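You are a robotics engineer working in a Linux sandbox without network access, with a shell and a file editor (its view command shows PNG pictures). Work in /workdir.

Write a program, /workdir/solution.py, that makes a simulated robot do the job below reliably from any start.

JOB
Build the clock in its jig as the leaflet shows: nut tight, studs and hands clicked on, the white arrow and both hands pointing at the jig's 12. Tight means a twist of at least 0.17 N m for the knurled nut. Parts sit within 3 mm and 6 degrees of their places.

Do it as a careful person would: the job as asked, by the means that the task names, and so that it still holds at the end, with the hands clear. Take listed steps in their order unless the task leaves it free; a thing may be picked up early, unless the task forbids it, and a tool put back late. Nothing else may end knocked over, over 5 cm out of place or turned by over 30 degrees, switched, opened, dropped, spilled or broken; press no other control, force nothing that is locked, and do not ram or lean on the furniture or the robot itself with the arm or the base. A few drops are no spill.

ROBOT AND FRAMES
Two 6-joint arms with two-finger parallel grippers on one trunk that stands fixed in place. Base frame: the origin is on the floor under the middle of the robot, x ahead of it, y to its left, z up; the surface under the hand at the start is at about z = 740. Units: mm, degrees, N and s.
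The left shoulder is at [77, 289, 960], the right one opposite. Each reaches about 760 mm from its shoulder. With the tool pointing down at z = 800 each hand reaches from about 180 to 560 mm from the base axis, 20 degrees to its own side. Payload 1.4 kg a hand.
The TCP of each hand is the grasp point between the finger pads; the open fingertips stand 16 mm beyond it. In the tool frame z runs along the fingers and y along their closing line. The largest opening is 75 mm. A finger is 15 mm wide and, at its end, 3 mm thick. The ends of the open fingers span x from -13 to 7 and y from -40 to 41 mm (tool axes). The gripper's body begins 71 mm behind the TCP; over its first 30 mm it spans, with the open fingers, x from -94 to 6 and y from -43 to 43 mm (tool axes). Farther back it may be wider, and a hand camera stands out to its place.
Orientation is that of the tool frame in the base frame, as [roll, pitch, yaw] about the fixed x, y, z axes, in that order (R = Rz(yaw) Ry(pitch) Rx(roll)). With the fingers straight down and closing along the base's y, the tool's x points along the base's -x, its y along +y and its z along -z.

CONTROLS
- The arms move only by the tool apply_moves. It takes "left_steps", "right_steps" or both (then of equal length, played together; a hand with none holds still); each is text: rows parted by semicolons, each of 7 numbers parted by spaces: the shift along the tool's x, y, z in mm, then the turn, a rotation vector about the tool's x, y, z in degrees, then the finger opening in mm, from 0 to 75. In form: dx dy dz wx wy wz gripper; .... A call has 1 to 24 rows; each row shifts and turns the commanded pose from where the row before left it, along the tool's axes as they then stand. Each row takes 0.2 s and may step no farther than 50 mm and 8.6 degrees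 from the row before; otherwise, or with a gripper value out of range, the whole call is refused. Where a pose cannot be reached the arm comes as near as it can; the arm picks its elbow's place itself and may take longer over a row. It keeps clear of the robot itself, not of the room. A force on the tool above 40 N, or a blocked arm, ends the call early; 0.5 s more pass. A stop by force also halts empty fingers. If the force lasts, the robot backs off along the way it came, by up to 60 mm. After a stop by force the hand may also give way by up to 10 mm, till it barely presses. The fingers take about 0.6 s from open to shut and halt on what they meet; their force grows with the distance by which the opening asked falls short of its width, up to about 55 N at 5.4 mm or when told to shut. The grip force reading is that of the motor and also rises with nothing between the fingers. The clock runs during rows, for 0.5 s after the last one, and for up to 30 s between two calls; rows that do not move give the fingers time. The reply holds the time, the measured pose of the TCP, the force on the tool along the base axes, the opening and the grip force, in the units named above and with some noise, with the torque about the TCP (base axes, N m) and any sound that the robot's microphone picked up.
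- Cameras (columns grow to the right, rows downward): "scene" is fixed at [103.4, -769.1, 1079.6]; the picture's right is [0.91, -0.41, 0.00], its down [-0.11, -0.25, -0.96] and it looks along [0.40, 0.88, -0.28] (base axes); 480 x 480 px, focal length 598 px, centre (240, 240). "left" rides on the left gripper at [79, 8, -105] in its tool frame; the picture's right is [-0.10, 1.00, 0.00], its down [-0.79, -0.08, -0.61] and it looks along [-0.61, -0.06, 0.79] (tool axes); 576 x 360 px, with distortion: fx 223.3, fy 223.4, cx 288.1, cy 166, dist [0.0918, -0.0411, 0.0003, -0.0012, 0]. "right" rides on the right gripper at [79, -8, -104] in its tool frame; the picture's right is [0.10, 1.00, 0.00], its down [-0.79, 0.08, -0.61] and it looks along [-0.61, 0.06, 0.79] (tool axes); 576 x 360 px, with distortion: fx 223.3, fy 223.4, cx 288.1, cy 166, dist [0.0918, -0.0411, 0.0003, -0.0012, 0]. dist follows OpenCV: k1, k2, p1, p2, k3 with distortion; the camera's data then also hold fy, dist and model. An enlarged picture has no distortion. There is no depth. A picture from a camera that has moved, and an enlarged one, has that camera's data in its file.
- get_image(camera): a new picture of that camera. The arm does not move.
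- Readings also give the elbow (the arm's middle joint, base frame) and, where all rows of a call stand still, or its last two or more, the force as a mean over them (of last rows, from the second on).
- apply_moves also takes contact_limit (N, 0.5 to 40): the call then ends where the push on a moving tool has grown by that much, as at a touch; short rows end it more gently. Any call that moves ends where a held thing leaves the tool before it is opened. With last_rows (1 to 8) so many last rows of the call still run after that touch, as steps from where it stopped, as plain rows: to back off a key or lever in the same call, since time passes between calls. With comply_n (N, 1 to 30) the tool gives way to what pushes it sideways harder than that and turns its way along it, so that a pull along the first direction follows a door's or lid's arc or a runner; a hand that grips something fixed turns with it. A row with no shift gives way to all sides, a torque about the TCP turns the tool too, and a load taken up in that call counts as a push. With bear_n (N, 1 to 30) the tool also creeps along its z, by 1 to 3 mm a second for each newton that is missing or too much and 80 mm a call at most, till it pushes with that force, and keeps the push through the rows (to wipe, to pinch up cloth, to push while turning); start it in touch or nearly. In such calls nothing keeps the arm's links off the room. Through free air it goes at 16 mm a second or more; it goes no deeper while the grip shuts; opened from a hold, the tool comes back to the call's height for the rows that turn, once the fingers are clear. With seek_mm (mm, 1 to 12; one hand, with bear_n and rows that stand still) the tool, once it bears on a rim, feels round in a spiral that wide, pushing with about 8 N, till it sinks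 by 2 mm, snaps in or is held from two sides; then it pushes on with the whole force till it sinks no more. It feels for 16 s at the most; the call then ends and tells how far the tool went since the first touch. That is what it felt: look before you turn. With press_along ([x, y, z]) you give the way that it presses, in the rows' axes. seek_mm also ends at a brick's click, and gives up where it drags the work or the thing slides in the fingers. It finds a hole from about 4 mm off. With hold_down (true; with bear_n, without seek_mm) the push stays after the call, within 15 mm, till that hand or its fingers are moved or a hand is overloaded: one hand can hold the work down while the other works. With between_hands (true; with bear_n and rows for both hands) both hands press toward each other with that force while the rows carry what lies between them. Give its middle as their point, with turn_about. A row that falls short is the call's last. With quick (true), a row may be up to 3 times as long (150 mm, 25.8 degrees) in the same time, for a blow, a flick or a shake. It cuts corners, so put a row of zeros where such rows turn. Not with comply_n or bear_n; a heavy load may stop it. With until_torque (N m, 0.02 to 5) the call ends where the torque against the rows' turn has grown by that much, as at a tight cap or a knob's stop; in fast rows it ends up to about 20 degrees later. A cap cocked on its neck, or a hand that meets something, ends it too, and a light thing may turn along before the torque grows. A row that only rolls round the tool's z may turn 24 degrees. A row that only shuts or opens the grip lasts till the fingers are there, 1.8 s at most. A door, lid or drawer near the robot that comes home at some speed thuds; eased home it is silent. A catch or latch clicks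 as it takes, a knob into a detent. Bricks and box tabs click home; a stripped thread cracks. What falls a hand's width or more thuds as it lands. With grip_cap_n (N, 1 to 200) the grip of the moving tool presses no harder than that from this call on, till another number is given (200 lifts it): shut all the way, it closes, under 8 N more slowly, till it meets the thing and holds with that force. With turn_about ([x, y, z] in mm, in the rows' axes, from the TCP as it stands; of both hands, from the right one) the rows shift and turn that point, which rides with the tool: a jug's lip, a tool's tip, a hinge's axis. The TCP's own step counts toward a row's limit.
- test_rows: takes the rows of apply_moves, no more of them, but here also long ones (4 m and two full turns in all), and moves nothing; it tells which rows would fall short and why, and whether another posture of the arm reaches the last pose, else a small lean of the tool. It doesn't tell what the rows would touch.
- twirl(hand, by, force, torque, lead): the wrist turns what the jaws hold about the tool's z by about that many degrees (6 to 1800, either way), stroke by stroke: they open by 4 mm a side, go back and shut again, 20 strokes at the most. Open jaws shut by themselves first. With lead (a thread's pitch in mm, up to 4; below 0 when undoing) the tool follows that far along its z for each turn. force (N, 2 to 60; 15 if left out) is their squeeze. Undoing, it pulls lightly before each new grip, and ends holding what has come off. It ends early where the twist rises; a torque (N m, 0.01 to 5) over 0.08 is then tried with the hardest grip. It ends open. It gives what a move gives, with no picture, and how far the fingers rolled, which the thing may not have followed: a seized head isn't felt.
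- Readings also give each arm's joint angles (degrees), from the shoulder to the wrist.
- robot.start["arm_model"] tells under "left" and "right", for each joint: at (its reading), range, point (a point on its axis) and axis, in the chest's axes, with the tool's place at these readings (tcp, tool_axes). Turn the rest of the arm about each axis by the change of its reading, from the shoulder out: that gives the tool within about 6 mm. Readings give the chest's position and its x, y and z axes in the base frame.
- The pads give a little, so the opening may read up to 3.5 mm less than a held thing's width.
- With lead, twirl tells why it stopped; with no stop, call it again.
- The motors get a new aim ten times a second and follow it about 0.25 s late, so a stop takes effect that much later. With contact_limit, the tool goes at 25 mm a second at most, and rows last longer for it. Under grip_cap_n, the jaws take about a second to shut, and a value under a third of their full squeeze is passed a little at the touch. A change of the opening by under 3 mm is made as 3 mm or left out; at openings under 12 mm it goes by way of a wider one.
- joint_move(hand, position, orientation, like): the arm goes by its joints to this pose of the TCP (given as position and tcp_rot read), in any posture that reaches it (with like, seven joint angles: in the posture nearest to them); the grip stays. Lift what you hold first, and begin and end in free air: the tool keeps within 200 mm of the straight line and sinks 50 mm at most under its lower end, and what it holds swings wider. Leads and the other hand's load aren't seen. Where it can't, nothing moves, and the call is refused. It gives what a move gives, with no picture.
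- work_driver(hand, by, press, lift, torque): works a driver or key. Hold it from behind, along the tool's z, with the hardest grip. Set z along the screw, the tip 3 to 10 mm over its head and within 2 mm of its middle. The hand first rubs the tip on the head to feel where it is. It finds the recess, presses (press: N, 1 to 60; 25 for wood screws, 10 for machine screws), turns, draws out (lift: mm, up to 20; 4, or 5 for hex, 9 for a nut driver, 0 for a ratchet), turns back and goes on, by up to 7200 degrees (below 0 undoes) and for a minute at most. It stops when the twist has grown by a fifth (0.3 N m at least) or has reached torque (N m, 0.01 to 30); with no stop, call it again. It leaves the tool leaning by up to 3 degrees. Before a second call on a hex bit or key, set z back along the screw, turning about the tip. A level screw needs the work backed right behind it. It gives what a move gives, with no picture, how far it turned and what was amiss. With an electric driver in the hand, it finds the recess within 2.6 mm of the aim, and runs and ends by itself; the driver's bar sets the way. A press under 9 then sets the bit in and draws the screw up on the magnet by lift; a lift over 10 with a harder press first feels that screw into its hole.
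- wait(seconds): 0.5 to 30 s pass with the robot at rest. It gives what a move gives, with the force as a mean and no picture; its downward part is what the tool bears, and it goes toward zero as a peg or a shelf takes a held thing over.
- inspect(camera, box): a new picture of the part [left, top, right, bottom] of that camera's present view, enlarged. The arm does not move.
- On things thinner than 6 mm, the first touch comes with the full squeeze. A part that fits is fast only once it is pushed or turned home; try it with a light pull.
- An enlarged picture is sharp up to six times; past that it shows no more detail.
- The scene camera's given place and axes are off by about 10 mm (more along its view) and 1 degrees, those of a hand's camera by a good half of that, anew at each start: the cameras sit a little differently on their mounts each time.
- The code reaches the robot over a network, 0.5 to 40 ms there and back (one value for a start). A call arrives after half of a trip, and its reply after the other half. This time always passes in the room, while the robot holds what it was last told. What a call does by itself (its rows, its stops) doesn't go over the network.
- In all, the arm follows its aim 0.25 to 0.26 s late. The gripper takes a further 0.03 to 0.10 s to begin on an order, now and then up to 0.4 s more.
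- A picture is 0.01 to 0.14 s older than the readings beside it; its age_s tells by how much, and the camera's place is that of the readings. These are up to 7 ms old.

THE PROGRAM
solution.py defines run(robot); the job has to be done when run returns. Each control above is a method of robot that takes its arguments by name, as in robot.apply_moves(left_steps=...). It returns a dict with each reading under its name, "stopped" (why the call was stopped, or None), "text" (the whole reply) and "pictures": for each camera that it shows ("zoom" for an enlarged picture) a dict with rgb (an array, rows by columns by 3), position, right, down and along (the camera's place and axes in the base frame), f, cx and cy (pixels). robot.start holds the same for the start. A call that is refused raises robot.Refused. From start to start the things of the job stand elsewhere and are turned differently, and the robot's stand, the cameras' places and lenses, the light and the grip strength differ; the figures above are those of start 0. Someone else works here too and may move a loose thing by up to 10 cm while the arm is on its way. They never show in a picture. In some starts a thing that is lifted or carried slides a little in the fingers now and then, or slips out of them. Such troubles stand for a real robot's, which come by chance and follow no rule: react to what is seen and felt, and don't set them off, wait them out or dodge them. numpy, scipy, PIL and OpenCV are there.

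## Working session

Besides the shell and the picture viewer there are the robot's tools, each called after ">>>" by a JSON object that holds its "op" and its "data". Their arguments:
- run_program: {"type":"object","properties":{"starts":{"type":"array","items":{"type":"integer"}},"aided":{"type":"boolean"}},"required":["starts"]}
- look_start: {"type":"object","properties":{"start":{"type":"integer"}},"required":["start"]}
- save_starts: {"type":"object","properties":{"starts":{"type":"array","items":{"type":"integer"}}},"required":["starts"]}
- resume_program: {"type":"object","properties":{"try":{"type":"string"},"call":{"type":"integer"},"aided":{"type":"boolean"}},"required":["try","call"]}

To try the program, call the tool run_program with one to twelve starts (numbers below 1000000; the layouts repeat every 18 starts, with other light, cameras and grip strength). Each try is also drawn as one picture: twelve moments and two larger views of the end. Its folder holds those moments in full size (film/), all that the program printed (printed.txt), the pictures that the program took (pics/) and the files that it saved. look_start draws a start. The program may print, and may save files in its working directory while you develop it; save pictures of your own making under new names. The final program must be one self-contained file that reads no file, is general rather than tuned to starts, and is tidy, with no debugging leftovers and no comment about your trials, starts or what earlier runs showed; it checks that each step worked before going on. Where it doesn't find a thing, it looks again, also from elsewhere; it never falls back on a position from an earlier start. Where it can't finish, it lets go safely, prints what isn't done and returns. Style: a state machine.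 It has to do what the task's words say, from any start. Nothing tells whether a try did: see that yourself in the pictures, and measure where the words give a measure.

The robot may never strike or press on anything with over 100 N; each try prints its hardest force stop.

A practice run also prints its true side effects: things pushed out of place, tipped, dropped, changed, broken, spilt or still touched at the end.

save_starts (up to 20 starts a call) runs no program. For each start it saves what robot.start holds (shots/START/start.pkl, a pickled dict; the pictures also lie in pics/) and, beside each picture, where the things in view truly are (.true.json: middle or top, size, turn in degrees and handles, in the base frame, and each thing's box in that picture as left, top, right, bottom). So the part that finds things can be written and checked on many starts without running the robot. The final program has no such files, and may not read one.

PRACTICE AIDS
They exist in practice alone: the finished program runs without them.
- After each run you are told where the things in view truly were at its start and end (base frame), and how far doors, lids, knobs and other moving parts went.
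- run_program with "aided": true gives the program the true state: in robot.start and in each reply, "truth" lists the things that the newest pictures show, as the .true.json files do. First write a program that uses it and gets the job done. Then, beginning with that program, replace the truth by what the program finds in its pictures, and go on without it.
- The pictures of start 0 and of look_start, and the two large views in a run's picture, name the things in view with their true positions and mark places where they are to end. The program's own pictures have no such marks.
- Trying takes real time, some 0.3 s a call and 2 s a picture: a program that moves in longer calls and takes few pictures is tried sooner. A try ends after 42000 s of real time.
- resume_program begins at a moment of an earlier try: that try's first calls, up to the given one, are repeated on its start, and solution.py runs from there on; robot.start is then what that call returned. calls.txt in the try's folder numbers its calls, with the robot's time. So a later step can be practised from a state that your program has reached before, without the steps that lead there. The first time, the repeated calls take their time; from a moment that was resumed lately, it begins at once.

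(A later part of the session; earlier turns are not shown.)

```bash
cd /workdir && wc -l src/*.py && cat src/cell.py
```

```text
   288 src/arm.py
    51 src/calib.py
   235 src/cell.py
    74 src/dev.py
   261 src/face.py
   122 src/geo.py
   366 src/grip.py
   192 src/job.py
    54 src/kin.py
   108 src/models.py
   212 src/parts.py
   158 src/plan.py
    96 src/solid.py
   230 src/vision.py
  2447 total


# ---------------------------------------------------------------- the table and what stands on it

CARRY = TABLE + 105         # above everything that stands on the table

Landmark = collections.namedtuple('Landmark', 'shape height yaws')
LANDMARKS = {
    'tray': Landmark(TRAY, 0, range(-28, 29, 4)),
    'jig': Landmark(JIG, 0, range(0, 360, 6)),
    'face': Landmark(FACE, STAND_TOP, range(0, 30, 5)),
    'stand': Landmark(STAND, 0, range(-90, 90, 4)),
    'leaflet': Landmark(LEAFLET, 0, range(-24, 25, 3)),
}


class Displaced(Trouble):
    """A big thing is not where it was last seen."""


class Thing:
    """Something on the table, where it was last seen, and what is mounted on it."""

    def __init__(self, name, shape, pose):
        self.name, self.shape, self.pose, self.mounted = name, shape, pose, []
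        self.score = 1.0        # how well it was made out

    def move(self, pose):
        for thing in self.mounted:
            thing.move(pose @ inverse(self.pose) @ thing.pose)
        self.pose = pose

    def distance(self, points):
        return self.shape.distance(apply(inverse(self.pose), points))

    def studs(self):
        return [thing for thing in self.mounted if thing.shape in (QUARTER_STUD, HOUR_STUD)]

    def figure(self):
        """Its shape together with the studs on it, as they hide its holes."""
        studs = [(round(stud.shape.corners[0, 0]), *at(inverse(self.pose) @ stud.pose)[:2].round(1))
                 for stud in self.studs()]
        return studded_face(*studs) if studs else self.shape


class Cell:
    """Both arms and the things between which they move."""

    def __init__(self, robot):
        self.left, self.right = self.arms = [Arm(robot, side) for side in ('left', 'right')]
        self.calibration = Calibration(self.arms)
        self.things = []
        self.tray = self.jig = self.face = self.stand = self.leaflet = None

    def snaps(self):
        return sum(arm.snaps for arm in self.arms)

    def nearer(self, point):
        return self.left if point[1] > 20 else self.right

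    def support(self, points):
        """The height of the top on which a loose part would lie at each point."""
        heights = np.full(len(points), TABLE)
        for thing in (self.tray, self.jig, self.face, self.stand):
            local = apply(inverse(thing.pose), points)
            for solid in thing.shape.solids:
                local[:, 2] = top = solid.corners[-1, 2]
                heights = np.maximum(heights, (solid.distance(local) < 0.01) * (thing.pose[2, 3] + top))
        return heights

    def clearance(self, shape, pose, but=()):
        """The least distance between this shape and anything else."""
        points = apply(pose, shape.cloud)
        least = points[:, 2].min() - TABLE
        for thing in self.things:
            near = np.linalg.norm(points - apply(thing.pose, thing.shape.middle), axis=1) < thing.shape.radius + 30
            if near.any() and thing not in but:
                inside = shape.distance(apply(inverse(pose) @ thing.pose, thing.shape.cloud)).min()
                least = min(least, min(inside, thing.distance(points[near]).min()) - 15 * (thing is self.leaflet))
        return least

    def clear(self, arm, joints, gap, margin, but=()):
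        """Whether the arm at these joints has that much room round the gripper."""
        return (arm.trunk_room(joints, gap) > 7 and arm.outward * joints[0] > -72
                and self.clearance(gripper(round(gap)), arm.pose(joints), [*but, arm.load]) >= margin
                and self.clearance(WRIST, arm.true_foot() @ links(joints + arm.errors[:6])[3]) >= 12)

    def free(self, arm, pose, gap, margin, but=()):
        joints = arm.solve(pose)
        return room(joints) >= 0 and self.clear(arm, joints, gap, margin, but)

    def take_to(self, arm, pose, floor=CARRY):
        for tuck in (0, 0.3, 0.6, 1):
            path = arm.way(pose, floor, tuck)
            if all(self.clear(arm, joints, arm.gap, 8) for joints in path[1:-2]):
                break
        arm.travel(self.lowered(arm, path) if arm.load else path)

    def lowered(self, arm, path):
        """The path brought down near what lies below it, so that a part that slips out does not fall far."""
        held, poses = inverse(arm.pose()) @ arm.load.pose, [arm.pose(joints) for joints in path]

        def roomy(pose):
            return self.free(arm, pose, arm.gap, 30) and self.clearance(arm.load.shape, pose @ held, [arm.load]) >= 25

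        drops = np.array([10 * len(list(itertools.takewhile(roomy, (raised(pose, -d) for d in range(10, 121, 10)))))
                          for pose in poses])
        drops = np.min([drops, np.roll(drops, 1), np.roll(drops, -1)], axis=0)
        return path[:1] + [arm.solve(raised(pose, -drop)) for pose, drop in zip(poses, drops)][1:-2] + path[-2:]

    def park(self, arm):
        rest = shift(230, 470 * arm.outward, 990) @ pointing(45 * arm.outward, 0)
        if np.linalg.norm(at(arm.pose()) - at(rest)) > 60:
            self.take_to(arm, rest, CARRY + 20)

    def go(self, arm, pose, floor=CARRY):
        """Takes this arm to the pose, once the other one is out of its way."""
        self.park(self.right if arm is self.left else self.left)
        self.take_to(arm, pose, floor)

    def viewpoint(self, arm, point, distance, turn=0, tilt=0, roll=0):
        """A pose in which the camera faces the point, as nearly as it can from the given side."""
        straight, nearer = bearing(point - at(arm.foot)), np.array([[max(point[0] - 80, 148), *point[1:]]])
        changes = itertools.product(range(-120, 121, 15), range(-55, 51, 5), range((distance - 210) // 40 * -40, 241, 40))
        changes = sorted(changes, key=lambda change: abs(change[0]) / 2 + abs(change[1]) + max(change[2] / 4, -change[2]))
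        for more_turn, more_tilt, farther in changes:
            axes = pointing(straight + turn + more_turn, tilt + more_tilt) @ rx(roll)
            pose = shift(*point) @ axes @ shift(*(np.array([0.4, 0, -0.92]) * (distance + farther) - at(arm.mount)))
            if (pose[2, 3] > CARRY and room(arm.solve_roughly(pose)) > 0
                    and not TRUNK.hides(nearer, at(pose @ arm.mount)).any() and self.free(arm, pose, OPEN, 20)):
                return pose
        raise Trouble(f'the {arm.side} camera has no view of {np.round(point)}')

    def face_toward(self, arm, point, *side):
        arm.opening = OPEN
        self.go(arm, self.viewpoint(arm, point, *side))

    def look(self, arm, shape, pose, margin, but=None):
        """A picture of this shape's place that knows which other things stand in front of it."""
        view = arm.look(apply(pose, shape.middle), 2 * (shape.radius + margin))
        others = [thing for thing in self.things if not but or thing not in (but, *but.studs())]
        for thing in others + [Thing('trunk', TRUNK, shift(8))]:
            local = inverse(thing.pose)
            points, eye = apply(local @ pose, shape.cloud), apply(local, at(view.eye))
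            view.screens += [(solid, thing.pose) for solid in thing.shape.solids if solid.hides(points, eye, 0.6).any()]
        return view

    def refit(self, arm, thing, radius=8, yaws=(0,)):
        """Where a big thing stands as this arm sees it now, which cancels what is left of its errors."""
        view = self.look(arm, thing.shape, thing.pose, radius - 0.1 * thing.shape.radius, thing)
        match = locate(view, thing.figure(), [thing.pose @ rz(yaw) for yaw in yaws], radius, [4, 4, 3, 1, 1, 2], 2)
        if match.score < 0.42 or match.seen < 0.2:
            raise Displaced(f'the {thing.name} is not where it was')
        thing.move(level(match.pose, thing.pose[2, 3]))
        return match.pose


# ---------------------------------------------------------------- survey

def sight_fingers(cell, arm):
    """Finds how the camera sits on its mount from a picture of the open fingers."""
    arm.opening = OPEN
    for x, y in ((330, 330), (380, 150), (300, 430)):
        cell.go(arm, shift(x, y * arm.outward, CARRY + 50) @ pointing(0, 0))
        view = arm.look(apply(arm.pose(), [7, 0, 0]), 85, masked=False)
        guesses = [shift(*view.eye[:3, 2] * depth) @ view.tool for depth in range(-27, 28, 3)]
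        match = locate(view, OPEN_FINGERS, guesses, 20, ERROR_SPREAD[6:12], slide=view.eye)
        if match.score > 0.7:
            return cell.calibration.add(view, None, match)
    raise Trouble(f'the {arm.side} camera does not make out its fingers')


def discover(cell, arm, name, near, but=None):
    """Looks over the table, from one place after another, till the landmark shows."""
    shape, height, yaws = LANDMARKS[name]
    wide = shape in (LEAFLET, STAND)
    spread = [20, 20, 3, 0.5, 0.5, 5] if wide else [20, 20, 15, 4, 4, 5]
    for x, y, turn in ((0, 0, 0), (-60, -130, 20), (-60, 130, -20), (90, 0, 50), (0, -300, 0), (0, 300, 0)):
        spot = shift(near[0] + x, near[1] + y, TABLE + height)
        cell.face_toward(arm, at(spot), 430, turn, 20 * (shape is LEAFLET))
        view = cell.look(arm, shape, spot, 1000, but)
        match = locate(view, shape, [spot @ rz(yaw) for yaw in yaws], 200, spread, 10)
        view = cell.look(arm, shape, match.pose, 10, but)
        match = best_of(fit(view, shape, match.pose @ rz(yaw), spread, (12, 10, 8, 6, 4, 3, 2, 2))
                        for yaw in range(0, 360, 90 if shape is JIG else 360))
        if match.score > (0.45 if shape is LEAFLET else 0.55) and match.seen > (0.28 if wide or but else 0.6):
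            return view, match
    raise Trouble(f'the {name} is nowhere to be seen')


def add_landmark(cell, arm, name, near):
    view, match = discover(cell, arm, name, near)
    thing = Thing(name, LANDMARKS[name].shape, level(match.pose, TABLE + LANDMARKS[name].height))
    cell.things.append(thing)
    if thing.shape not in (LEAFLET, STAND):
        cell.calibration.add(view, thing, match)
    return thing


def sight(cell, arm, thing, *sides):
    """More pictures of a landmark, to calibrate the arm by; each side is distance, turn, tilt and roll."""
    for side in sides:
        middle = apply(thing.pose, thing.shape.middle / 2)
        cell.face_toward(arm, middle, *side)
        view = arm.look(middle, 250)
        match = locate(view, thing.shape, [thing.pose @ rz(yaw) for yaw in (0, -4, -2, 2, 4)], 45, [10, 10, 10, 3, 3, 3])
        match = fit(view, thing.shape, match.pose, [10, 10, 10, 3, 3, 3])
        if match.score > 0.55 and match.seen > 0.5:
            cell.calibration.add(view, thing, match)


def survey(cell):
    """Finds the landmarks, working outward from the jig, and calibrates both arms on them."""
    left, right = cell.arms
    cell.things, cell.calibration = [], Calibration(cell.arms)
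    for arm in cell.arms:
        arm.anchor()
    sight_fingers(cell, left)
    cell.jig = add_landmark(cell, left, 'jig', at(left.foot) + [440, -110, 0])
    sight(cell, left, cell.jig, (330, 40, 10))
    cell.face = add_landmark(cell, left, 'face', at(cell.jig.pose) + [-40, 320, 0])
    cell.leaflet = add_landmark(cell, left, 'leaflet', at(cell.jig.pose) + [200, 0, 0])
    sight(cell, left, cell.face, (230, 80, 0, 10), (280, -30, -15, -10), (220, -70, 25))
    cell.stand = add_landmark(cell, left, 'stand', at(cell.face.pose))
    sight(cell, left, cell.jig, (230, -90, 5, 10), (220, -20, 30, -10), (300, 10, -15), (230, 90, 15))
    cell.tray = add_landmark(cell, left, 'tray', at(cell.jig.pose) + [-100, -280, 0])
    sight(cell, left, cell.tray, (240, 60, 10), (240, -50, 20))
    sight_fingers(cell, right)
    view, match = discover(cell, right, 'tray', at(cell.tray.pose), cell.tray)
    cell.calibration.add(view, cell.tray, match)
    sight(cell, right, cell.tray, (300, 50, 10), (230, 100, 5, 10), (260, 20, -20, -10), (220, -30, 25), (230, -95, 10))
    sight(cell, right, cell.jig, (260, -40, 20), (260, 40, 20))
    for arm in cell.arms:
        if cell.calibration.agreeing(arm) < 6:
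            raise Trouble(f'the pictures of the {arm.side} camera do not agree')
```

```bash
cd /workdir && cat src/job.py
```

```text
# ---------------------------------------------------------------- the state machine

class State(enum.Enum):
    """The steps in the leaflet's order; each value says what is undone as long as the step is."""
    SURVEY = 'the table is not surveyed'
    PARTS = 'the parts are not found'
    MOVEMENT = 'the movement is not in its nest'
    GASKET = 'the gasket is not on the shaft'
    FACE = 'the face is not on the shaft'
    ARROW = "the arrow does not point at the jig's 12"
    WASHER = 'the washer is not on the shaft'
    NUT = 'the nut is not on the thread'
    TIGHTEN = 'the nut is not tight'
    QUARTER_STUDS = 'not all quarter studs are clicked on'
    HOUR_STUDS = 'not all hour studs are clicked on'
    HOUR_HAND = 'the hour hand is not clicked on'
    MINUTE_HAND = 'the minute hand is not clicked on'
    CHECK = 'the finished clock has not passed its check'
    DONE = None


class Job:
    """Runs each state till it has seen that its step worked; after trouble it recovers and tries again."""

    TRIES = 5

    def __init__(self, robot):
        self.robot, self.cell = robot, Cell(robot)
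        self.fitter = Fitter(self.cell)
        self.state, self.seated = State.SURVEY, {}

    def run(self):
        order, failures = list(State), collections.Counter()
        while self.state is not State.DONE and failures[self.state] < self.TRIES:
            try:
                if failures[self.state]:
                    self.recover()
                getattr(self, self.state.name.lower())()
                self.state = order[order.index(self.state) + 1]
            except (Trouble, self.robot.Refused) as trouble:
                print(f'{self.state.name}: {trouble}.')
                failures[self.state] += 1
        self.withdraw()
        undone = [state.value for state in order[order.index(self.state):-1]]
        print(f"Not done: {'; '.join(undone)}." if undone else 'The clock is built.')

    def withdraw(self):
        """Lets go of whatever the hands hold and takes them clear of the work."""
        for arm in sorted(self.cell.arms, key=lambda arm: arm.pose()[2, 3]):
            try:
                arm.anchor()
                arm.load = None
                arm.set_opening(arm.gap + 12)
                arm.glide(over(arm.pose()))
                self.cell.park(arm)
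            except (Trouble, self.robot.Refused) as trouble:
                print(f'While withdrawing: {trouble}.')

    def recover(self):
        """Clears the hands and finds everything anew."""
        cell = self.cell
        self.withdraw()
        if self.state is not State.SURVEY:
            for arm, thing in ((cell.right, cell.tray), (cell.left, cell.jig)):
                thing.move(level(discover(cell, arm, thing.name, at(thing.pose), thing)[1].pose, TABLE))
            view_face(cell, cell.left)
            cell.things = [thing for thing in cell.things if not isinstance(thing, Part) or thing.seated]
            self.parts()

    def mount(self, kind, base, height):
        if kind not in self.seated:
            place = rz(yaw_of(self.cell.jig.pose) - yaw_of(base.pose)) @ shift(z=height)
            self.seated[kind] = self.fitter.install(kind, base, [place])

    def mount_studs(self, kind, hours):
        face = self.cell.face
        while empty := [hour for hour in hours if hour not in self.seated]:
            part = self.fitter.install(kind, face, [FACE_HOLES[hour] for hour in empty])
            self.seated[min(empty, key=lambda hour: apart(at(face.pose @ FACE_HOLES[hour]), at(part.pose)))] = part
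        self.make_fast()

    def clicked_parts(self):
        """The studs and hands on the clock, each with how it is seen to lie against its seat."""
        cell = self.cell
        steps = {part: None for part in cell.face.mounted if part.kind.snaps}
        for turn in SIDES:
            if unseen := [part for part, step in steps.items() if step is None]:
                cell.face_toward(cell.left, at(cell.face.pose), 260, turn, 10)
            for part in unseen:
                steps[part] = self.fitter.misfit(cell.left, part, cell.face, inverse(cell.face.pose) @ part.pose)
        return steps.items()

    def make_fast(self):
        """If a part has been heard to pop loose, presses the parts home again, the highest first."""
        face = self.cell.face

        def loose():
            return sum(part.kind.snaps for part in face.mounted) > self.cell.snaps()

        if loose():
            heights = {part: step[2] for part, step in self.clicked_parts() if step is not None}
            for part in sorted(heights, key=heights.get, reverse=True):
                if loose():
                    self.fitter.press_home(part, face)

    def face_in_jig(self):
        """The step from the face's place in the jig to where it is seen."""
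        cell = self.cell
        face = view_face(cell, cell.left)
        jig = cell.refit(cell.left, cell.jig, 20, range(-12, 13, 3))
        cell.face.move(level(face, cell.face.pose[2, 3]))
        return to_step(inverse(raised(jig, POST_TOP)) @ face)

    def survey(self):
        survey(self.cell)

    def parts(self):
        for _ in range(3):
            self.fitter.finder.search_missing(apply(self.cell.tray.pose, [160, -180, 0]), 8)

    def movement(self):
        self.mount(MOVEMENTS, self.cell.jig, PLATE_TOP)

    def gasket(self):
        self.mount(GASKETS, self.seated[MOVEMENTS], CASE_TOP)

    def face(self):
        cell, movement = self.cell, self.seated[MOVEMENTS]
        if apart(at(view_face(cell, cell.left)), at(cell.jig.pose)) > 8:
            FaceCarrier(cell, movement).transfer()
        step = self.face_in_jig()
        if np.abs(step[:3]).max() > 7 or lean_of(from_step(step)) > 2:
            raise Trouble('the face does not lie on the posts')
        cell.face.pose = level(cell.face.pose, TABLE + POST_TOP)
        movement.move(shift(*(at(cell.face.pose) - at(movement.pose))[:2]) @ movement.pose)
        cell.jig.mounted, cell.face.mounted = [cell.face], [movement]

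    def arrow(self):
        """Leaves the arrow a little short of the 12, as the nut draws the face along."""
        for _ in range(10):
            short = yaw_of(from_step(self.face_in_jig())) - 1
            if abs(short) < 1.3:
                return
            nudge_face(self.cell, -np.clip(1.1 * short + np.sign(short), -60, 60))
        if abs(self.face_in_jig()[5]) > 5:
            raise Trouble('the face does not turn to the 12')

    def washer(self):
        self.mount(WASHERS, self.cell.face, FACE_TOP)

    def nut(self):
        self.mount(NUTS, self.cell.face, FACE_TOP + 8)

    def tighten(self):
        for _ in range(10):
            driver = NutDriver(self.cell, self.seated[NUTS])
            if driver.screw():
                step = self.fitter.misfit(driver.arm, driver.nut, self.cell.face, NUT_SEAT)
                if step is None or step[2] < 2:
                    return
            self.arrow()
        raise Trouble('the nut does not get tight')

    def quarter_studs(self):
        self.mount_studs(QUARTER_STUDS, range(0, 12, 3))

    def hour_studs(self):
        self.mount_studs(HOUR_STUDS, [hour for hour in range(12) if hour % 3])

    def hour_hand(self):
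        self.mount(HOUR_HANDS, self.cell.face, 19)
        self.make_fast()

    def minute_hand(self):
        self.mount(MINUTE_HANDS, self.cell.face, 28)
        self.make_fast()

    def check(self):
        turn = self.face_in_jig()[5]
        if abs(turn) > 6:
            raise Trouble(State.ARROW.value)
        for part, step in self.clicked_parts():
            if step is None:
                raise Trouble(f'one {part.name} is not seen in its place')
            if part.kind.pointed and abs(turn + yaw_of(inverse(self.cell.face.pose) @ part.pose) + step[5]) > 6:
                raise Trouble(f'the {part.name} does not point at the 12')


def run(robot):
    Job(robot).run()
```

```bash
cd /workdir && cat src/parts.py
```

```text
# ---------------------------------------------------------------- loose parts

@dataclasses.dataclass(eq=False)
class Kind:
    name: str
    shape: Shape
    colour: tuple           # in Lab
    width: float            # between the fingers
    low: float              # height of the fingertips above its underside
    squeeze: float
    entry: float            # how far above its seat it first meets the hole or the shaft
    home: float             # how far above its seat it is surely in
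    proud: float            # how far above its seat it may be left
    count: int = 1
    leans: tuple = (0,)     # the ways in which it can lie
    pointed: bool = False   # it has a 12 of its own
    snaps: bool = False
    plain: float = 1.0      # how well its outline shows on the dark movement

    @property
    def body(self):
        return self.shape.solids[0].corners

    @property
    def middle(self):
        return (self.body.min(axis=0) + self.body.max(axis=0)) / 2

    @property
    def foot(self):
        return self.shape.corners[:, 2].min() * UP

    @property
    def slides(self):
        """Whether it slides down the shaft by itself."""
        return not (self.snaps or self.pointed)

    @property
    def opening(self):
        return self.width + 14

    def stances(self):
        """Its poses on a flat top, with the middle of its body over the origin."""
        poses = [rz(yaw) @ ry(lean) @ shift(*-self.middle) for lean in self.leans
                 for yaw in range(0, 360, 8 if self.pointed else 20 if lean % 180 else 360)]
        return [raised(pose, -lowest(pose, self.shape.corners)) for pose in poses]

    def stance(self, pose):
        """The yaw and the lean of a part, taken as one of its ways of lying if that is near."""
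        lean = min(self.leans, key=lambda lean: abs(lean - lean_of(pose)))
        if abs(lean - lean_of(pose)) > 12 and not self.pointed:
            lean = 5 * round(lean_of(pose) / 5)
        return bearing(pose[:, 2]) if lean % 180 else bearing(pose[:, 1]) - 90, lean

    def lying(self, pose, yaw, lean):
        """The pose with this yaw and lean that keeps the middle of the body where it is."""
        return shift(*apply(pose, self.middle)) @ rz(yaw) @ ry(lean) @ shift(*-self.middle)

    def merit(self, match):
        return match.evidence * match.score * (0.75 if self.stance(match.pose)[1] % 90 else 1)

    def is_home(self, step):
        return step is not None and step[2] < self.proud and np.hypot(*step[3:5]) < 3.5

    def has_colour(self, tint, leeway=1.0):
        chroma, wanted = np.hypot(*tint[1:]), np.hypot(*self.colour[1:])
        if wanted < 20:
            return chroma < 17 * leeway and abs(tint[0] - self.colour[0]) < 50 * leeway
        return chroma > 0.45 * wanted / leeway and abs(bearing(tint[1:]) - bearing(self.colour[1:])) < 22 * leeway


WHITE, BRASS = (100, 0, 2), (80, 0, 54)
MOVEMENTS = Kind('movement', MOVEMENT, (15, 0, -2), 8, 23, 50, NEST_TOP - PLATE_TOP, 4.5, 3, pointed=True)
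GASKETS = Kind('gasket', GASKET, (50, 0, -8), 26.5, -3, 18, 40, 16, 3, plain=0.75)
WASHERS = Kind('washer', WASHER, BRASS, 24, -3.5, 20, 30, 8, 3)
NUTS = Kind('nut', NUT, WHITE, 21.5, 2.5, 40, 22, 3, 6.5, leans=(0, 90))
QUARTER_STUDS = Kind('quarter stud', QUARTER_STUD, BRASS, 16, 3, 40, PEG, 3.5, 0.7, 4, (0, 40, 90, 180), snaps=True)
HOUR_STUDS = Kind('hour stud', HOUR_STUD, WHITE, 12, 3, 40, PEG, 3.5, 0.7, 8, (0, 50, 90, 180), snaps=True)
HOUR_HANDS = Kind('hour hand', HOUR_HAND, (68, 30, 46), 15, 3, 40, 16, 5, 0.7, pointed=True, snaps=True)
MINUTE_HANDS = Kind('minute hand', MINUTE_HAND, (92, -22, 68), 15, 3, 40, 7, 4.5, 0.7, pointed=True, snaps=True)
STUDS, HANDS = (QUARTER_STUDS, HOUR_STUDS), (HOUR_HANDS, MINUTE_HANDS)
KINDS = (MOVEMENTS, *HANDS, GASKETS, WASHERS, NUTS, *STUDS)


class Part(Thing):
    def __init__(self, kind, match):
        super().__init__(kind.name, kind.shape, match.pose)
        self.kind, self.score = kind, match.score
        self.seated = self.balked = False

    def middle(self):
        return apply(self.pose, self.kind.middle)


class Finder:
    """Finds the loose parts, and tells how each one lies."""

    def __init__(self, cell):
        self.cell = cell
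        self.sides = collections.deque([(0, -10), (50, 5), (-50, 5)])

    def parts(self, kind):
        return [thing for thing in self.cell.things if thing.shape is kind.shape]

    def missing(self):
        return [kind for kind in KINDS if len(self.parts(kind)) < kind.count]

    def guesses(self, kind, spot):
        cell = self.cell
        poses = [shift(*spot[:2], cell.support([spot])[0]) @ stance for stance in kind.stances()]
        holes = [cell.tray.pose @ hole for hole in RACK_HOLES] + [cell.face.pose @ hole for hole in FACE_HOLES]
        for hole in holes:
            if kind in STUDS and apart(at(hole), spot) < 9:
                poses[0] = shift(*spot[:2], hole[2, 3])
        return poses

    def recognise(self, arm, kind, spot, radius, part=None):
        """The best fit of a part of this kind near the spot, if it is good enough."""
        guesses = ([part.pose] if part else []) + self.guesses(kind, spot)
        view = self.cell.look(arm, kind.shape, guesses[0], radius + 8 + 30 * kind.pointed, part)
        spread = [4, 4, 5, 8, 8, 6] if kind is MOVEMENTS else [4, 4, 1, 0.3, 0.3, 6]
        step = max(1.1, radius / 13)
        starts = scan(view, kind.shape, guesses, radius, step, 5, SAME)
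        for guess in (*guesses[:2], guesses[-1]):
            starts += scan(view, kind.shape, [guess], radius, step, 1, SAME)
        match = max((fit(view, kind.shape, start, spread) for start in starts + guesses[:1]), key=kind.merit)
        if kind is not MOVEMENTS and 0.3 < match.score < 0.75:
            match = max(match, *self.slanted(view, kind, match.pose), key=kind.merit)
        if kind is MOVEMENTS:
            pose = fit(view, kind.shape, match.pose, spread, (20, 15, 10, 7, 5, 3)).pose
            match = fit(view, kind.shape, view.facing(pose, LETTERING, 90, 0.25, SPINDLE)[0], spread)
        return match if self.credible(view, kind, match, 0.4 if part else 0.7) else None

    @staticmethod
    def slanted(view, kind, pose):
        """Fits near this pose at any slant, as the part may be propped up on something."""
        if kind.pointed:
            guesses = [pose @ rz(yaw) @ ry(pitch) @ rx(roll)
                       for yaw in (-6, 0, 6) for pitch in (-10, 0, 10) for roll in range(-45, 46, 15)]
        else:
            guesses = [pose] + [kind.lying(pose, yaw, lean)
                                for lean in range(20, min(max(kind.leans) + 50, 180), 20) for yaw in range(0, 360, 20)]
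        for start in [pose] + scan(view, kind.shape, guesses, 4, 0.8, 4, SAME):
            free = fit(view, kind.shape, start, [4, 4, 2, 25, 25, 10], (10, 10, 7, 7, 5, 3)).pose
            if not kind.pointed or lean_of(free) < 8:
                free = kind.lying(free, *kind.stance(free))
            yield fit(view, kind.shape, free, [4, 4, 1, 0.3, 0.3, 6])

    @staticmethod
    def credible(view, kind, match, seen):
        odd = 0.12 * (kind.stance(match.pose)[1] % 90 > 0)
        return (match.score > (0.57 if kind.pointed else 0.47) + odd and match.weakest > 0.28 + odd and match.seen > seen
                and kind.has_colour(view.tint(apply(match.pose, kind.body))))

    def rivals(self, point, margin):
        """The things that are thought to take up this point."""
        return [thing for thing in self.cell.things
                if thing.distance([point])[0] < (margin if isinstance(thing, Part) else -1)]

    def add(self, arm, kind, spot):
        """Notes a part that is made out near the spot, in place of what was made out there less well."""
        cell = self.cell
        match = self.recognise(arm, kind, spot, 4 + 0.7 * kind.shape.radius)
        if match and np.ptp(cell.support([spot, Part(kind, match).middle()])) > 2:
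            match = max(match, self.recognise(arm, kind, Part(kind, match).middle(), 10) or match, key=kind.merit)
        if match:
            rivals = self.rivals(Part(kind, match).middle(), 3)
            if all(rival.score < match.score for rival in rivals):
                cell.things = [thing for thing in cell.things if thing not in rivals] + [Part(kind, match)]

    def examine(self, arm, part):
        """Looks closely where the part was last seen, steeply if it lay on its side; forgets it if it is gone."""
        for turn, tilt in ((0, -10 if part.kind.stance(part.pose)[1] % 180 else 10), (50 * arm.outward, 15)):
            self.cell.face_toward(arm, part.middle(), 210, turn + self.sides[0][0] / 2, tilt)
            if match := self.recognise(arm, part.kind, part.middle(), 18, part):
                part.pose = match.pose
                break
        if not match or sum(apart(other.middle(), part.middle()) < 8 for other in self.parts(part.kind)) > 1:
            self.cell.things.remove(part)
        return part in self.cell.things

    def comb(self, arm, point, kinds):
        """Takes a closer look at each spot round the point that has the size and colour of a missing part."""
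        view = arm.look(point, 250)
        view.cover(LEAFLET, self.cell.leaflet.pose, 8)
        for kind in kinds:
            size, height = np.ptp(kind.body[:, 0]) / 2, kind.middle[2] + 3
            rounds = view.rounds((size + 1) * view.scale(point))[:20 if kind in STUDS else 3]
            for pixel in (*rounds, *view.blobs(kind.colour, (size + 2) * view.scale(point))[:12]):
                ray = np.array([view.ground(pixel, TABLE + height + rise) for rise in range(50, -1, -1)])
                spot = ray[np.argmax(self.cell.support(ray) > ray[:, 2] - height - 0.5)]
                if (len(self.parts(kind)) < kind.count + 2 * (kind in STUDS) and spot[0] > 130
                        and all(rival.score < 0.6 and rival.shape is not kind.shape for rival in self.rivals(spot, 4))
                        and kind.has_colour(view.tint(spot + circle(0.7 * size, 0)), 1.15)):
                    self.add(arm, kind, spot)

    def search(self, kinds, near, enough, most=30):
        """Combs the table patch by patch, outward from the given point, till there are enough parts."""
        cell, (turn, tilt) = self.cell, self.sides[0]
        self.sides.rotate()
        patches = [apply(cell.tray.pose, [x, y, 0]) for x in (-45, 160) for y in range(-180, 800, 200)]
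        patches += [apply(cell.tray.pose, [310, y, 0]) for y in (-180, 20)]
        patches = [[*near[:2], TABLE]] + [patch for patch in patches if apart(patch, near) > 50]
        for point in np.array(sorted(patches, key=lambda patch: apart(patch, near))[:most]):
            if not enough():
                arm = cell.nearer(point)
                cell.face_toward(arm, point, 330, turn - bearing(point - at(arm.foot)) / 2, tilt)
                self.comb(arm, point, kinds)

    def search_missing(self, near, most):
        self.search(self.missing(), near, lambda: not self.missing(), most)
```

```bash
cd /workdir && cat src/grip.py
```

```text
# ---------------------------------------------------------------- taking and leaving a part

SIDES = (0, 60, -60)         # from where a part is looked for that does not show


class Lost(Trouble):
    """The part is no longer between the fingers."""


class Grip:
    """One arm's hold on one part, from picking it up to letting it go."""

    def __init__(self, cell, part, grasp):
        self.cell, self.arm, self.part, self.kind = cell, grasp.arm, part, part.kind
        self.planned = self.taken = self.held = inverse(grasp.pose) @ grasp.rest.pose
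        self.askew, self.snaps, self.place = abs(self.planned[1, 2]) > 0.1, cell.snaps(), None

    def snapped(self):
        return self.cell.snaps() > self.snaps

    def look(self, guess, radius, spread, slide, turns=(SAME,)):
        """Finds the part near the guess; spread and turns go by its z and by the fingers' closing line as y."""
        twist = rz(bearing((inverse(guess) @ self.arm.pose())[:, 1]) - 90)
        shape = squashed_gasket(self.arm.gap, twist) if self.kind is GASKETS else self.kind.shape
        view = self.cell.look(self.arm, shape, guess, radius + 6, self.part)
        guesses = [guess @ twist @ turn @ inverse(twist) for turn in turns]
        return locate(view, shape, guesses, radius, spread, 3, slide, guess @ twist)

    def holding(self, give=4):
        return -give - 4 * self.askew < self.arm.gap - self.kind.width < 2 + 6 * self.askew

    def watch(self, radius=6):
        """Sees how the part sits between the fingers."""
        arm, kind = self.arm, self.kind
        if not self.holding():
            raise Lost(f'the {kind.name} is not between the fingers')
        guess = arm.pose() @ (self.taken if radius > 3 else self.held)
        spread = [2, 0.4, 2, 0.5, 3, 8 if kind.pointed else 0.1]
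        yaws = (0, -5, 5, -10, 10, -15, 15) if kind.pointed else (0,)
        match = self.look(guess, radius, spread, arm.camera(), map(rz, yaws))
        if radius > 3 and match.score < 0.55 and not kind.pointed:
            swung = self.look(guess, radius, spread, arm.camera(), map(ry, range(-90, 91, 10)))
            match = swung if swung.score > match.score + 0.15 else match
        if match.score > 0.4 * kind.plain and match.seen > 0.15:
            self.held = inverse(arm.pose()) @ match.pose
        self.part.pose = arm.pose() @ self.held

    def follow(self, pose, radius):
        """Sees where the part lies now, and shifts the pose of the tool along with it."""
        match = self.look(self.part.pose, radius, [radius / 2, radius / 2, 1.3, 0.3, 0.3, 1], SAME)
        if match.seen < 0.3:
            return pose
        if match.score < 0.4 * self.kind.plain or match.weakest < 0.15:
            raise Trouble(f'the {self.kind.name} has moved')
        moved = shift(*at(match.pose) - at(self.part.pose))
        self.part.pose = moved @ self.part.pose
        return moved @ pose

    def pick(self):
        arm, part, kind = self.arm, self.part, self.kind
        pose = part.pose @ inverse(self.planned)
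        to_floor = abs(lowest(pose, TIP) - lowest(part.pose, kind.shape.corners)) < 1
        if to_floor and kind.low > 0 and apart(at(arm.arc_over(pose, 6)), at(pose)) > 4.5:
            pose, to_floor = raised(pose, 1), False
        arm.set_opening(kind.opening)
        self.cell.go(arm, over(pose))
        arm.reach(over(pose, 22), tries=1)
        pose = self.follow(pose, 8)
        for _ in range(3):
            arm.reach(arm.arc_over(pose, 6 * to_floor), 1.5, 3 if to_floor else 1.5, 6)
            before, pose = pose, self.follow(pose, 4)
            if np.linalg.norm(at(pose) - at(before)) < 2:
                break
        if to_floor:
            arm.lower(pose[2, 3] - 3)
        arm.set_opening(0, grip_cap_n=kind.squeeze)
        if not self.holding(2.4 if kind in STUDS else 4):
            raise Lost(f'the fingers missed the {kind.name}')
        self.held = self.taken = shift(*(at(inverse(arm.pose()) @ part.pose) - at(self.planned)) * [1, 0, 1]) @ self.planned
        arm.load = part
        arm.glide(over(pose), 7)
        part.pose = arm.pose() @ self.held

    def placing(self, grasp, place):
        """The tool's pose that puts the part, as it is now held, to this place: upright if the arm allows."""
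        swing = to_step(self.planned @ inverse(self.held))
        for share in (1, 0.75) if self.kind.pointed and grasp.rest.base else (1, 0.6, 0.3, 0):
            if grasp.rest.base and abs(swing[4]) > 25:
                break
            pose = grasp.pose @ from_step(share * swing)
            pose = shift(*apply(place, self.kind.foot) - apply(pose @ self.held, self.kind.foot)) @ pose
            sunk = lowest(place, self.kind.body) - min(lowest(pose @ self.held, self.kind.body), lowest(pose, TIP))
            pose = raised(pose, 0 if grasp.rest.base else sunk)
            if share == 0 or all(self.cell.free(self.arm, raised(pose, height), self.arm.gap, 0)
                                 for height in (2.5, self.kind.entry + 12)):
                return pose
        raise Trouble(f'the {self.kind.name} has turned too far between the fingers')

    def lay(self, grasp):
        """Sets the part down on a flat top."""
        self.cell.go(self.arm, over(grasp.pose))
        self.watch()
        pose = self.placing(grasp, grasp.rest.pose)
        self.arm.reach(self.arm.arc_over(pose, 8), 2, 3, 2)
        self.arm.lower(pose[2, 3] - 2)

    def work_in(self, goal):
        """Wiggles the part down as far as it goes, unless it stands on the tip of the shaft; tells whether it is on."""
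        arm, kind, before = self.arm, self.kind, np.inf
        height = arm.pose()[2, 3] - goal[2, 3]
        if kind.slides and height > kind.entry - 2.5:
            return False
        while height < before - 2.5:
            before = height
            arm.settle(raised(goal, max(height - 8, -3)), swings=6)
            if arm.pose()[2, 3] - goal[2, 3] > max(before - 2.5, kind.home - 1.5):
                arm.stir(raised(goal, before - 1), 3, 3)
            height = arm.pose()[2, 3] - goal[2, 3]
            if kind.slides and apart(at(arm.pose()), at(goal)) > 6:
                return False
            if height < kind.home:
                return True
        return kind.slides and height < kind.entry - 5

    def seen_against(self, base):
        """The held part's pose as seen against the place that it was aimed at."""
        self.watch(2)
        return inverse(self.cell.refit(self.arm, base) @ self.place) @ self.part.pose

    def feel_in(self, goal, base):
        """Stirs a part that has landed near its hole or pin; tells whether it is then seen to be on."""
        arm, kind = self.arm, self.kind
        stirs, side = (1, 2.5) if kind in STUDS else (4, 1.2)
        for left in range(stirs, -1, -1):
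            seen = self.seen_against(base)
            off = np.hypot(*apply(seen, kind.foot)[:2])
            if self.snapped() or off < min(4.5, 2 * (kind.home - seen[2, 3])):
                return self.snapped() or not kind.pointed or abs(yaw_of(seen)) < 2.5
            if off > (5 if kind in STUDS or seen[2, 3] < kind.entry - 6 else 2.3) or not left:
                return False
            arm.stir(raised(goal, max(arm.pose()[2, 3] - goal[2, 3], 3)), 2.7, side)

    def play(self, face):
        """How far the tip of the shaft is seen to lean off the middle of the face."""
        guess = face @ shift(z=PLATE_TOP - POST_TOP - 1)
        view = self.cell.look(self.arm, SPINDLE, guess, 0, self.cell.face.mounted[0])
        match = locate(view, SPINDLE, [guess], 2.5, [1, 1, 0.5, 0.1, 0.1, 0.1])
        return shift(*at(inverse(guess) @ match.pose)[:2]) if match.score > 0.5 and match.seen > 0.15 else SAME

    def land(self, grasp, goal, place):
        """Takes aim from above the last goal and lowers the part onto its place; returns the new goal."""
        arm, kind, lead = self.arm, self.kind, 4 * self.kind.slides
        arm.reach(raised(goal, kind.entry + 11 + 3 * (kind in HANDS)), tries=1)
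        self.watch()
        frame = self.cell.refit(arm, grasp.rest.base)
        self.place = self.play(frame) @ place if kind in HANDS else place
        goal = self.placing(grasp, frame @ self.place)
        arm.reach(arm.arc_over(raised(goal, kind.entry - lead), 7 + lead), 0.8, 3, 2)
        arm.lower(goal[2, 3] + kind.entry - (3 if kind is MOVEMENTS else 5 if kind in HANDS else 7))
        return goal

    def take_off(self, goal):
        pose = self.arm.pose()
        self.arm.glide(raised(pose, max(goal[2, 3] + self.kind.entry - pose[2, 3], 0) + 8), 5)

    def touch_off(self, grasp, goal, place):
        """Stands a stud on its peg beside the hole; returns the hole's place as the camera would judge it."""
        base = grasp.rest.base
        goal = self.land(grasp, goal, shift(*-7 * unit(at(place)[:2])) @ place)
        excess = np.clip(self.seen_against(base)[2, 3] + self.kind.foot[2], -6, 6)
        ray = unit(at(self.part.pose) - at(self.arm.camera())) @ base.pose[:3, :3]
        doubt = ray * ray[2] + 0.2 * UP
        self.take_off(goal)
        return shift(*doubt * excess / doubt[2]) @ place

    def insert(self, grasp):
        """Brings the part into its hole or onto the shaft, by eye and then by feel."""
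        kind, base = self.kind, grasp.rest.base
        goal, place = grasp.pose, inverse(base.pose) @ grasp.rest.pose
        self.cell.go(self.arm, raised(goal, kind.entry + 25))
        doubtful = kind in STUDS and (self.part.balked or goal[2, 0] > 0.4)     # the camera looks along the peg
        for attempt, nearer in enumerate((0, 1.5, -1.5, 0, 3, -3, 1.5, -1.5, 0)[:3 if doubtful else None]):
            if kind in STUDS and attempt == (0 if doubtful else 3):
                place = self.touch_off(grasp, goal, place)
            aside = nearer * kind.slides * unit((inverse(base.pose) @ goal)[:2, 0])
            goal = self.land(grasp, goal, shift(*aside) @ place)
            if self.feel_in(goal, base) if kind.snaps else self.work_in(goal):
                return goal
            self.take_off(goal)
        raise Trouble(f'the {kind.name} does not find its place on the {base.name}')

    def press(self, goal, most):
        """Pushes ever harder till the part is heard to snap."""
        for force in range(7, most + 1, 4):
            if not self.snapped():
                self.arm.settle(goal, (0, 0, -force), 3)
        self.arm.glide(goal)

    def release(self):
        arm = self.arm
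        arm.relax()
        if arm.load:
            self.part.pose, arm.load = arm.pose() @ self.held, None
        arm.set_opening(self.kind.opening)

    def let_go(self):
        self.release()
        self.arm.glide(over(self.arm.pose()), 7)

    def press_again(self, base, place):
        """Takes hold of a part that is at its place on the base, and presses it home."""
        arm, hold = self.arm, place @ inverse(self.planned)
        arm.set_opening(self.kind.opening)
        self.cell.go(arm, over(base.pose @ hold))
        arm.reach(raised(base.pose @ hold, 22), tries=1)
        goal = self.cell.refit(arm, base) @ hold
        arm.reach(raised(goal, 2))
        arm.set_opening(0, grip_cap_n=self.kind.squeeze)
        if self.holding(2.4):
            self.press(goal, 31)
        self.let_go()

    def unhook(self, goal):
        """Lifts a ring that hangs on the shoulder of the thread and lets it slide down anew."""
        arm, shoulder = self.arm, raised(goal, self.kind.entry + THREAD_TOP - PIN_TOP)
        arm.reach(raised(shoulder, -5))
        arm.set_opening(0, grip_cap_n=self.kind.squeeze)
        found = self.holding()
        if found:
            arm.settle(raised(shoulder, 6))
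        self.let_go()
        return found


class Fitter:
    """Brings loose parts to their seats, one grasp at a time, and looks at the outcome of each."""

    def __init__(self, cell):
        self.cell, self.finder, self.planner = cell, Finder(cell), Planner(cell)

    def loose(self, kind):
        return [part for part in self.finder.parts(kind) if not part.seated]

    def look_for(self, kind, near, most=30):
        count = len(self.loose(kind))
        self.finder.search([kind], near, lambda: len(self.loose(kind)) > count, most)

    def misfit(self, arm, part, base, place, turns=()):
        """How the part lies against its place on the base, as a step; None if no side shows it there."""
        guess = self.cell.refit(arm, base) @ place
        view = self.cell.look(arm, part.shape, guess, 12, part)
        axes = shift(*at(guess)) @ rz(bearing(at(guess) - at(view.eye)))
        spread = [1.5, 1.5, 2, 1.5, 1.5, 4] if part.kind.pointed else [0.1, 0.7, 2, 0.1, 0.1, 4]
        match = best_of(fit(view, part.shape, raised(guess, height) @ rz(yaw), spread, belief=raised(axes, height))
                        for height in (0, 2, -2, 4) for yaw in ((0, -5, 5) if part.kind.pointed else (0,)))
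        if match.score > 0.4 * part.kind.plain:
            return to_step(inverse(guess) @ match.pose)
        if not turns:
            return None
        self.cell.face_toward(arm, at(guess), 230, turns[0], 10)
        return self.misfit(arm, part, base, place, turns[1:])

    def slide_home(self, grip, base, place, goal):
        """Frees a part that hangs on the shaft; tells whether it is seen to be home."""
        for _ in range(7):
            if grip.kind.is_home(self.misfit(grip.arm, grip.part, base, place)):
                return True
            if not (grip.kind.slides and grip.unhook(goal)):
                break
        return grip.kind.is_home(self.misfit(grip.arm, grip.part, base, place, SIDES))

    def snap_home(self, grip, base, place, grasp):
        """Presses a part again till it is heard to snap, a stud from other sides too; tells whether it is home."""
        part = grip.part
        for attempt in range(4):
            if grip.snapped():
                return True
            step = self.misfit(grasp.arm, part, base, place, SIDES)
            if step is None or attempt == 3:
                break
            part.pose = base.pose @ place
            grasp = self.press_home(part, base, None if attempt and part.kind in STUDS else grasp) or grasp
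        return part.kind.is_home(step)

    def press_home(self, part, base, grasp=None):
        """Presses once more on a part in its seat, with this grasp or else a new one, which it returns."""
        for grasp in [grasp] if grasp else self.planner.route(part, [Rest(part.pose, base)])[-1:]:
            self.planner.mishaps.append(grasp.pose)
            Grip(self.cell, part, grasp).press_again(base, inverse(base.pose) @ part.pose)
        return grasp

    def seat(self, grip, leave):
        """Puts the held part into its seat, lets go, and makes sure that it is home."""
        part, base = grip.part, leave.rest.base
        place = inverse(base.pose) @ leave.rest.pose
        goal = grip.insert(leave)
        if part.kind.snaps:
            grip.press(goal, 23)
        grip.let_go()
        if self.snap_home(grip, base, place, leave) if part.kind.snaps else self.slide_home(grip, base, place, goal):
            part.pose, part.seated, part.score = base.pose @ place, True, 1.0
            base.mounted.append(part)
        part.balked = not part.seated

    def transfer(self, part, take, leave):
        """One grasp: takes the part from where it lies and leaves it at the next rest."""
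        grip = Grip(self.cell, part, take)
        try:
            grip.pick()
            if leave.rest.base is None:
                grip.lay(leave)
            elif leave.rest.base is self.cell.tray:
                grip.insert(leave)
            else:
                return self.seat(grip, leave)
        except Trouble as trouble:
            print(f'Trying again: {trouble}.')
            self.planner.mishaps += [take.pose, leave.pose] if take.arm.load else [take.pose]
            if take.arm.load and grip.holding():
                take.arm.glide(over(take.arm.pose()), 7)
                grip.lay(take)
            if isinstance(trouble, Displaced):
                raise
        grip.let_go()

    def choose(self, kind, near):
        """The most promising loose part of this kind."""
        if not self.loose(kind):
            self.look_for(kind, near)
        if not self.loose(kind):
            raise Trouble(f'no loose {kind.name} is to be seen')
        return max(self.loose(kind), key=lambda part: part.score - lean_of(part.pose) / 300)

    def next_grasp(self, part, goals):
        """Plans the next grasp, and looks closely whether the part lies as the plan takes it to."""
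        for _ in range(3):
            route, expected = self.planner.route(part, goals), part.pose
            if len(route) > 2:      # a stray part may lie where this one is to be laid down
                self.finder.search_missing(at(route[1].rest.pose), 1)
            if not self.finder.examine(route[0].arm if route else self.cell.nearer(part.middle()), part):
                return []
            if alike(part.kind, part.pose, expected):
                break
        return self.planner.route(part, goals)[:2]

    def install(self, kind, base, places):
        """Seats one part of this kind at one of the places on the base, and returns it."""
        part = self.choose(kind, at(self.cell.tray.pose))
        for _ in range(14):
            grasps = self.next_grasp(part, [Rest(base.pose @ place, base) for place in places])
            if grasps:
                self.transfer(part, *grasps)
                if part.seated:
                    return part
            else:
                part.score -= 0.5
                self.look_for(kind, part.middle(), 0 if part in self.cell.things else 3)
                part = self.choose(kind, part.middle())
        raise Trouble(f'no grasp brings the {kind.name} to its place')


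def alike(kind, pose, other):
    """Whether two sightings of a part agree on how it lies."""
    return np.abs(pose - other)[:3, [0, 2] if kind.pointed else [2]].max() < 0.3
```

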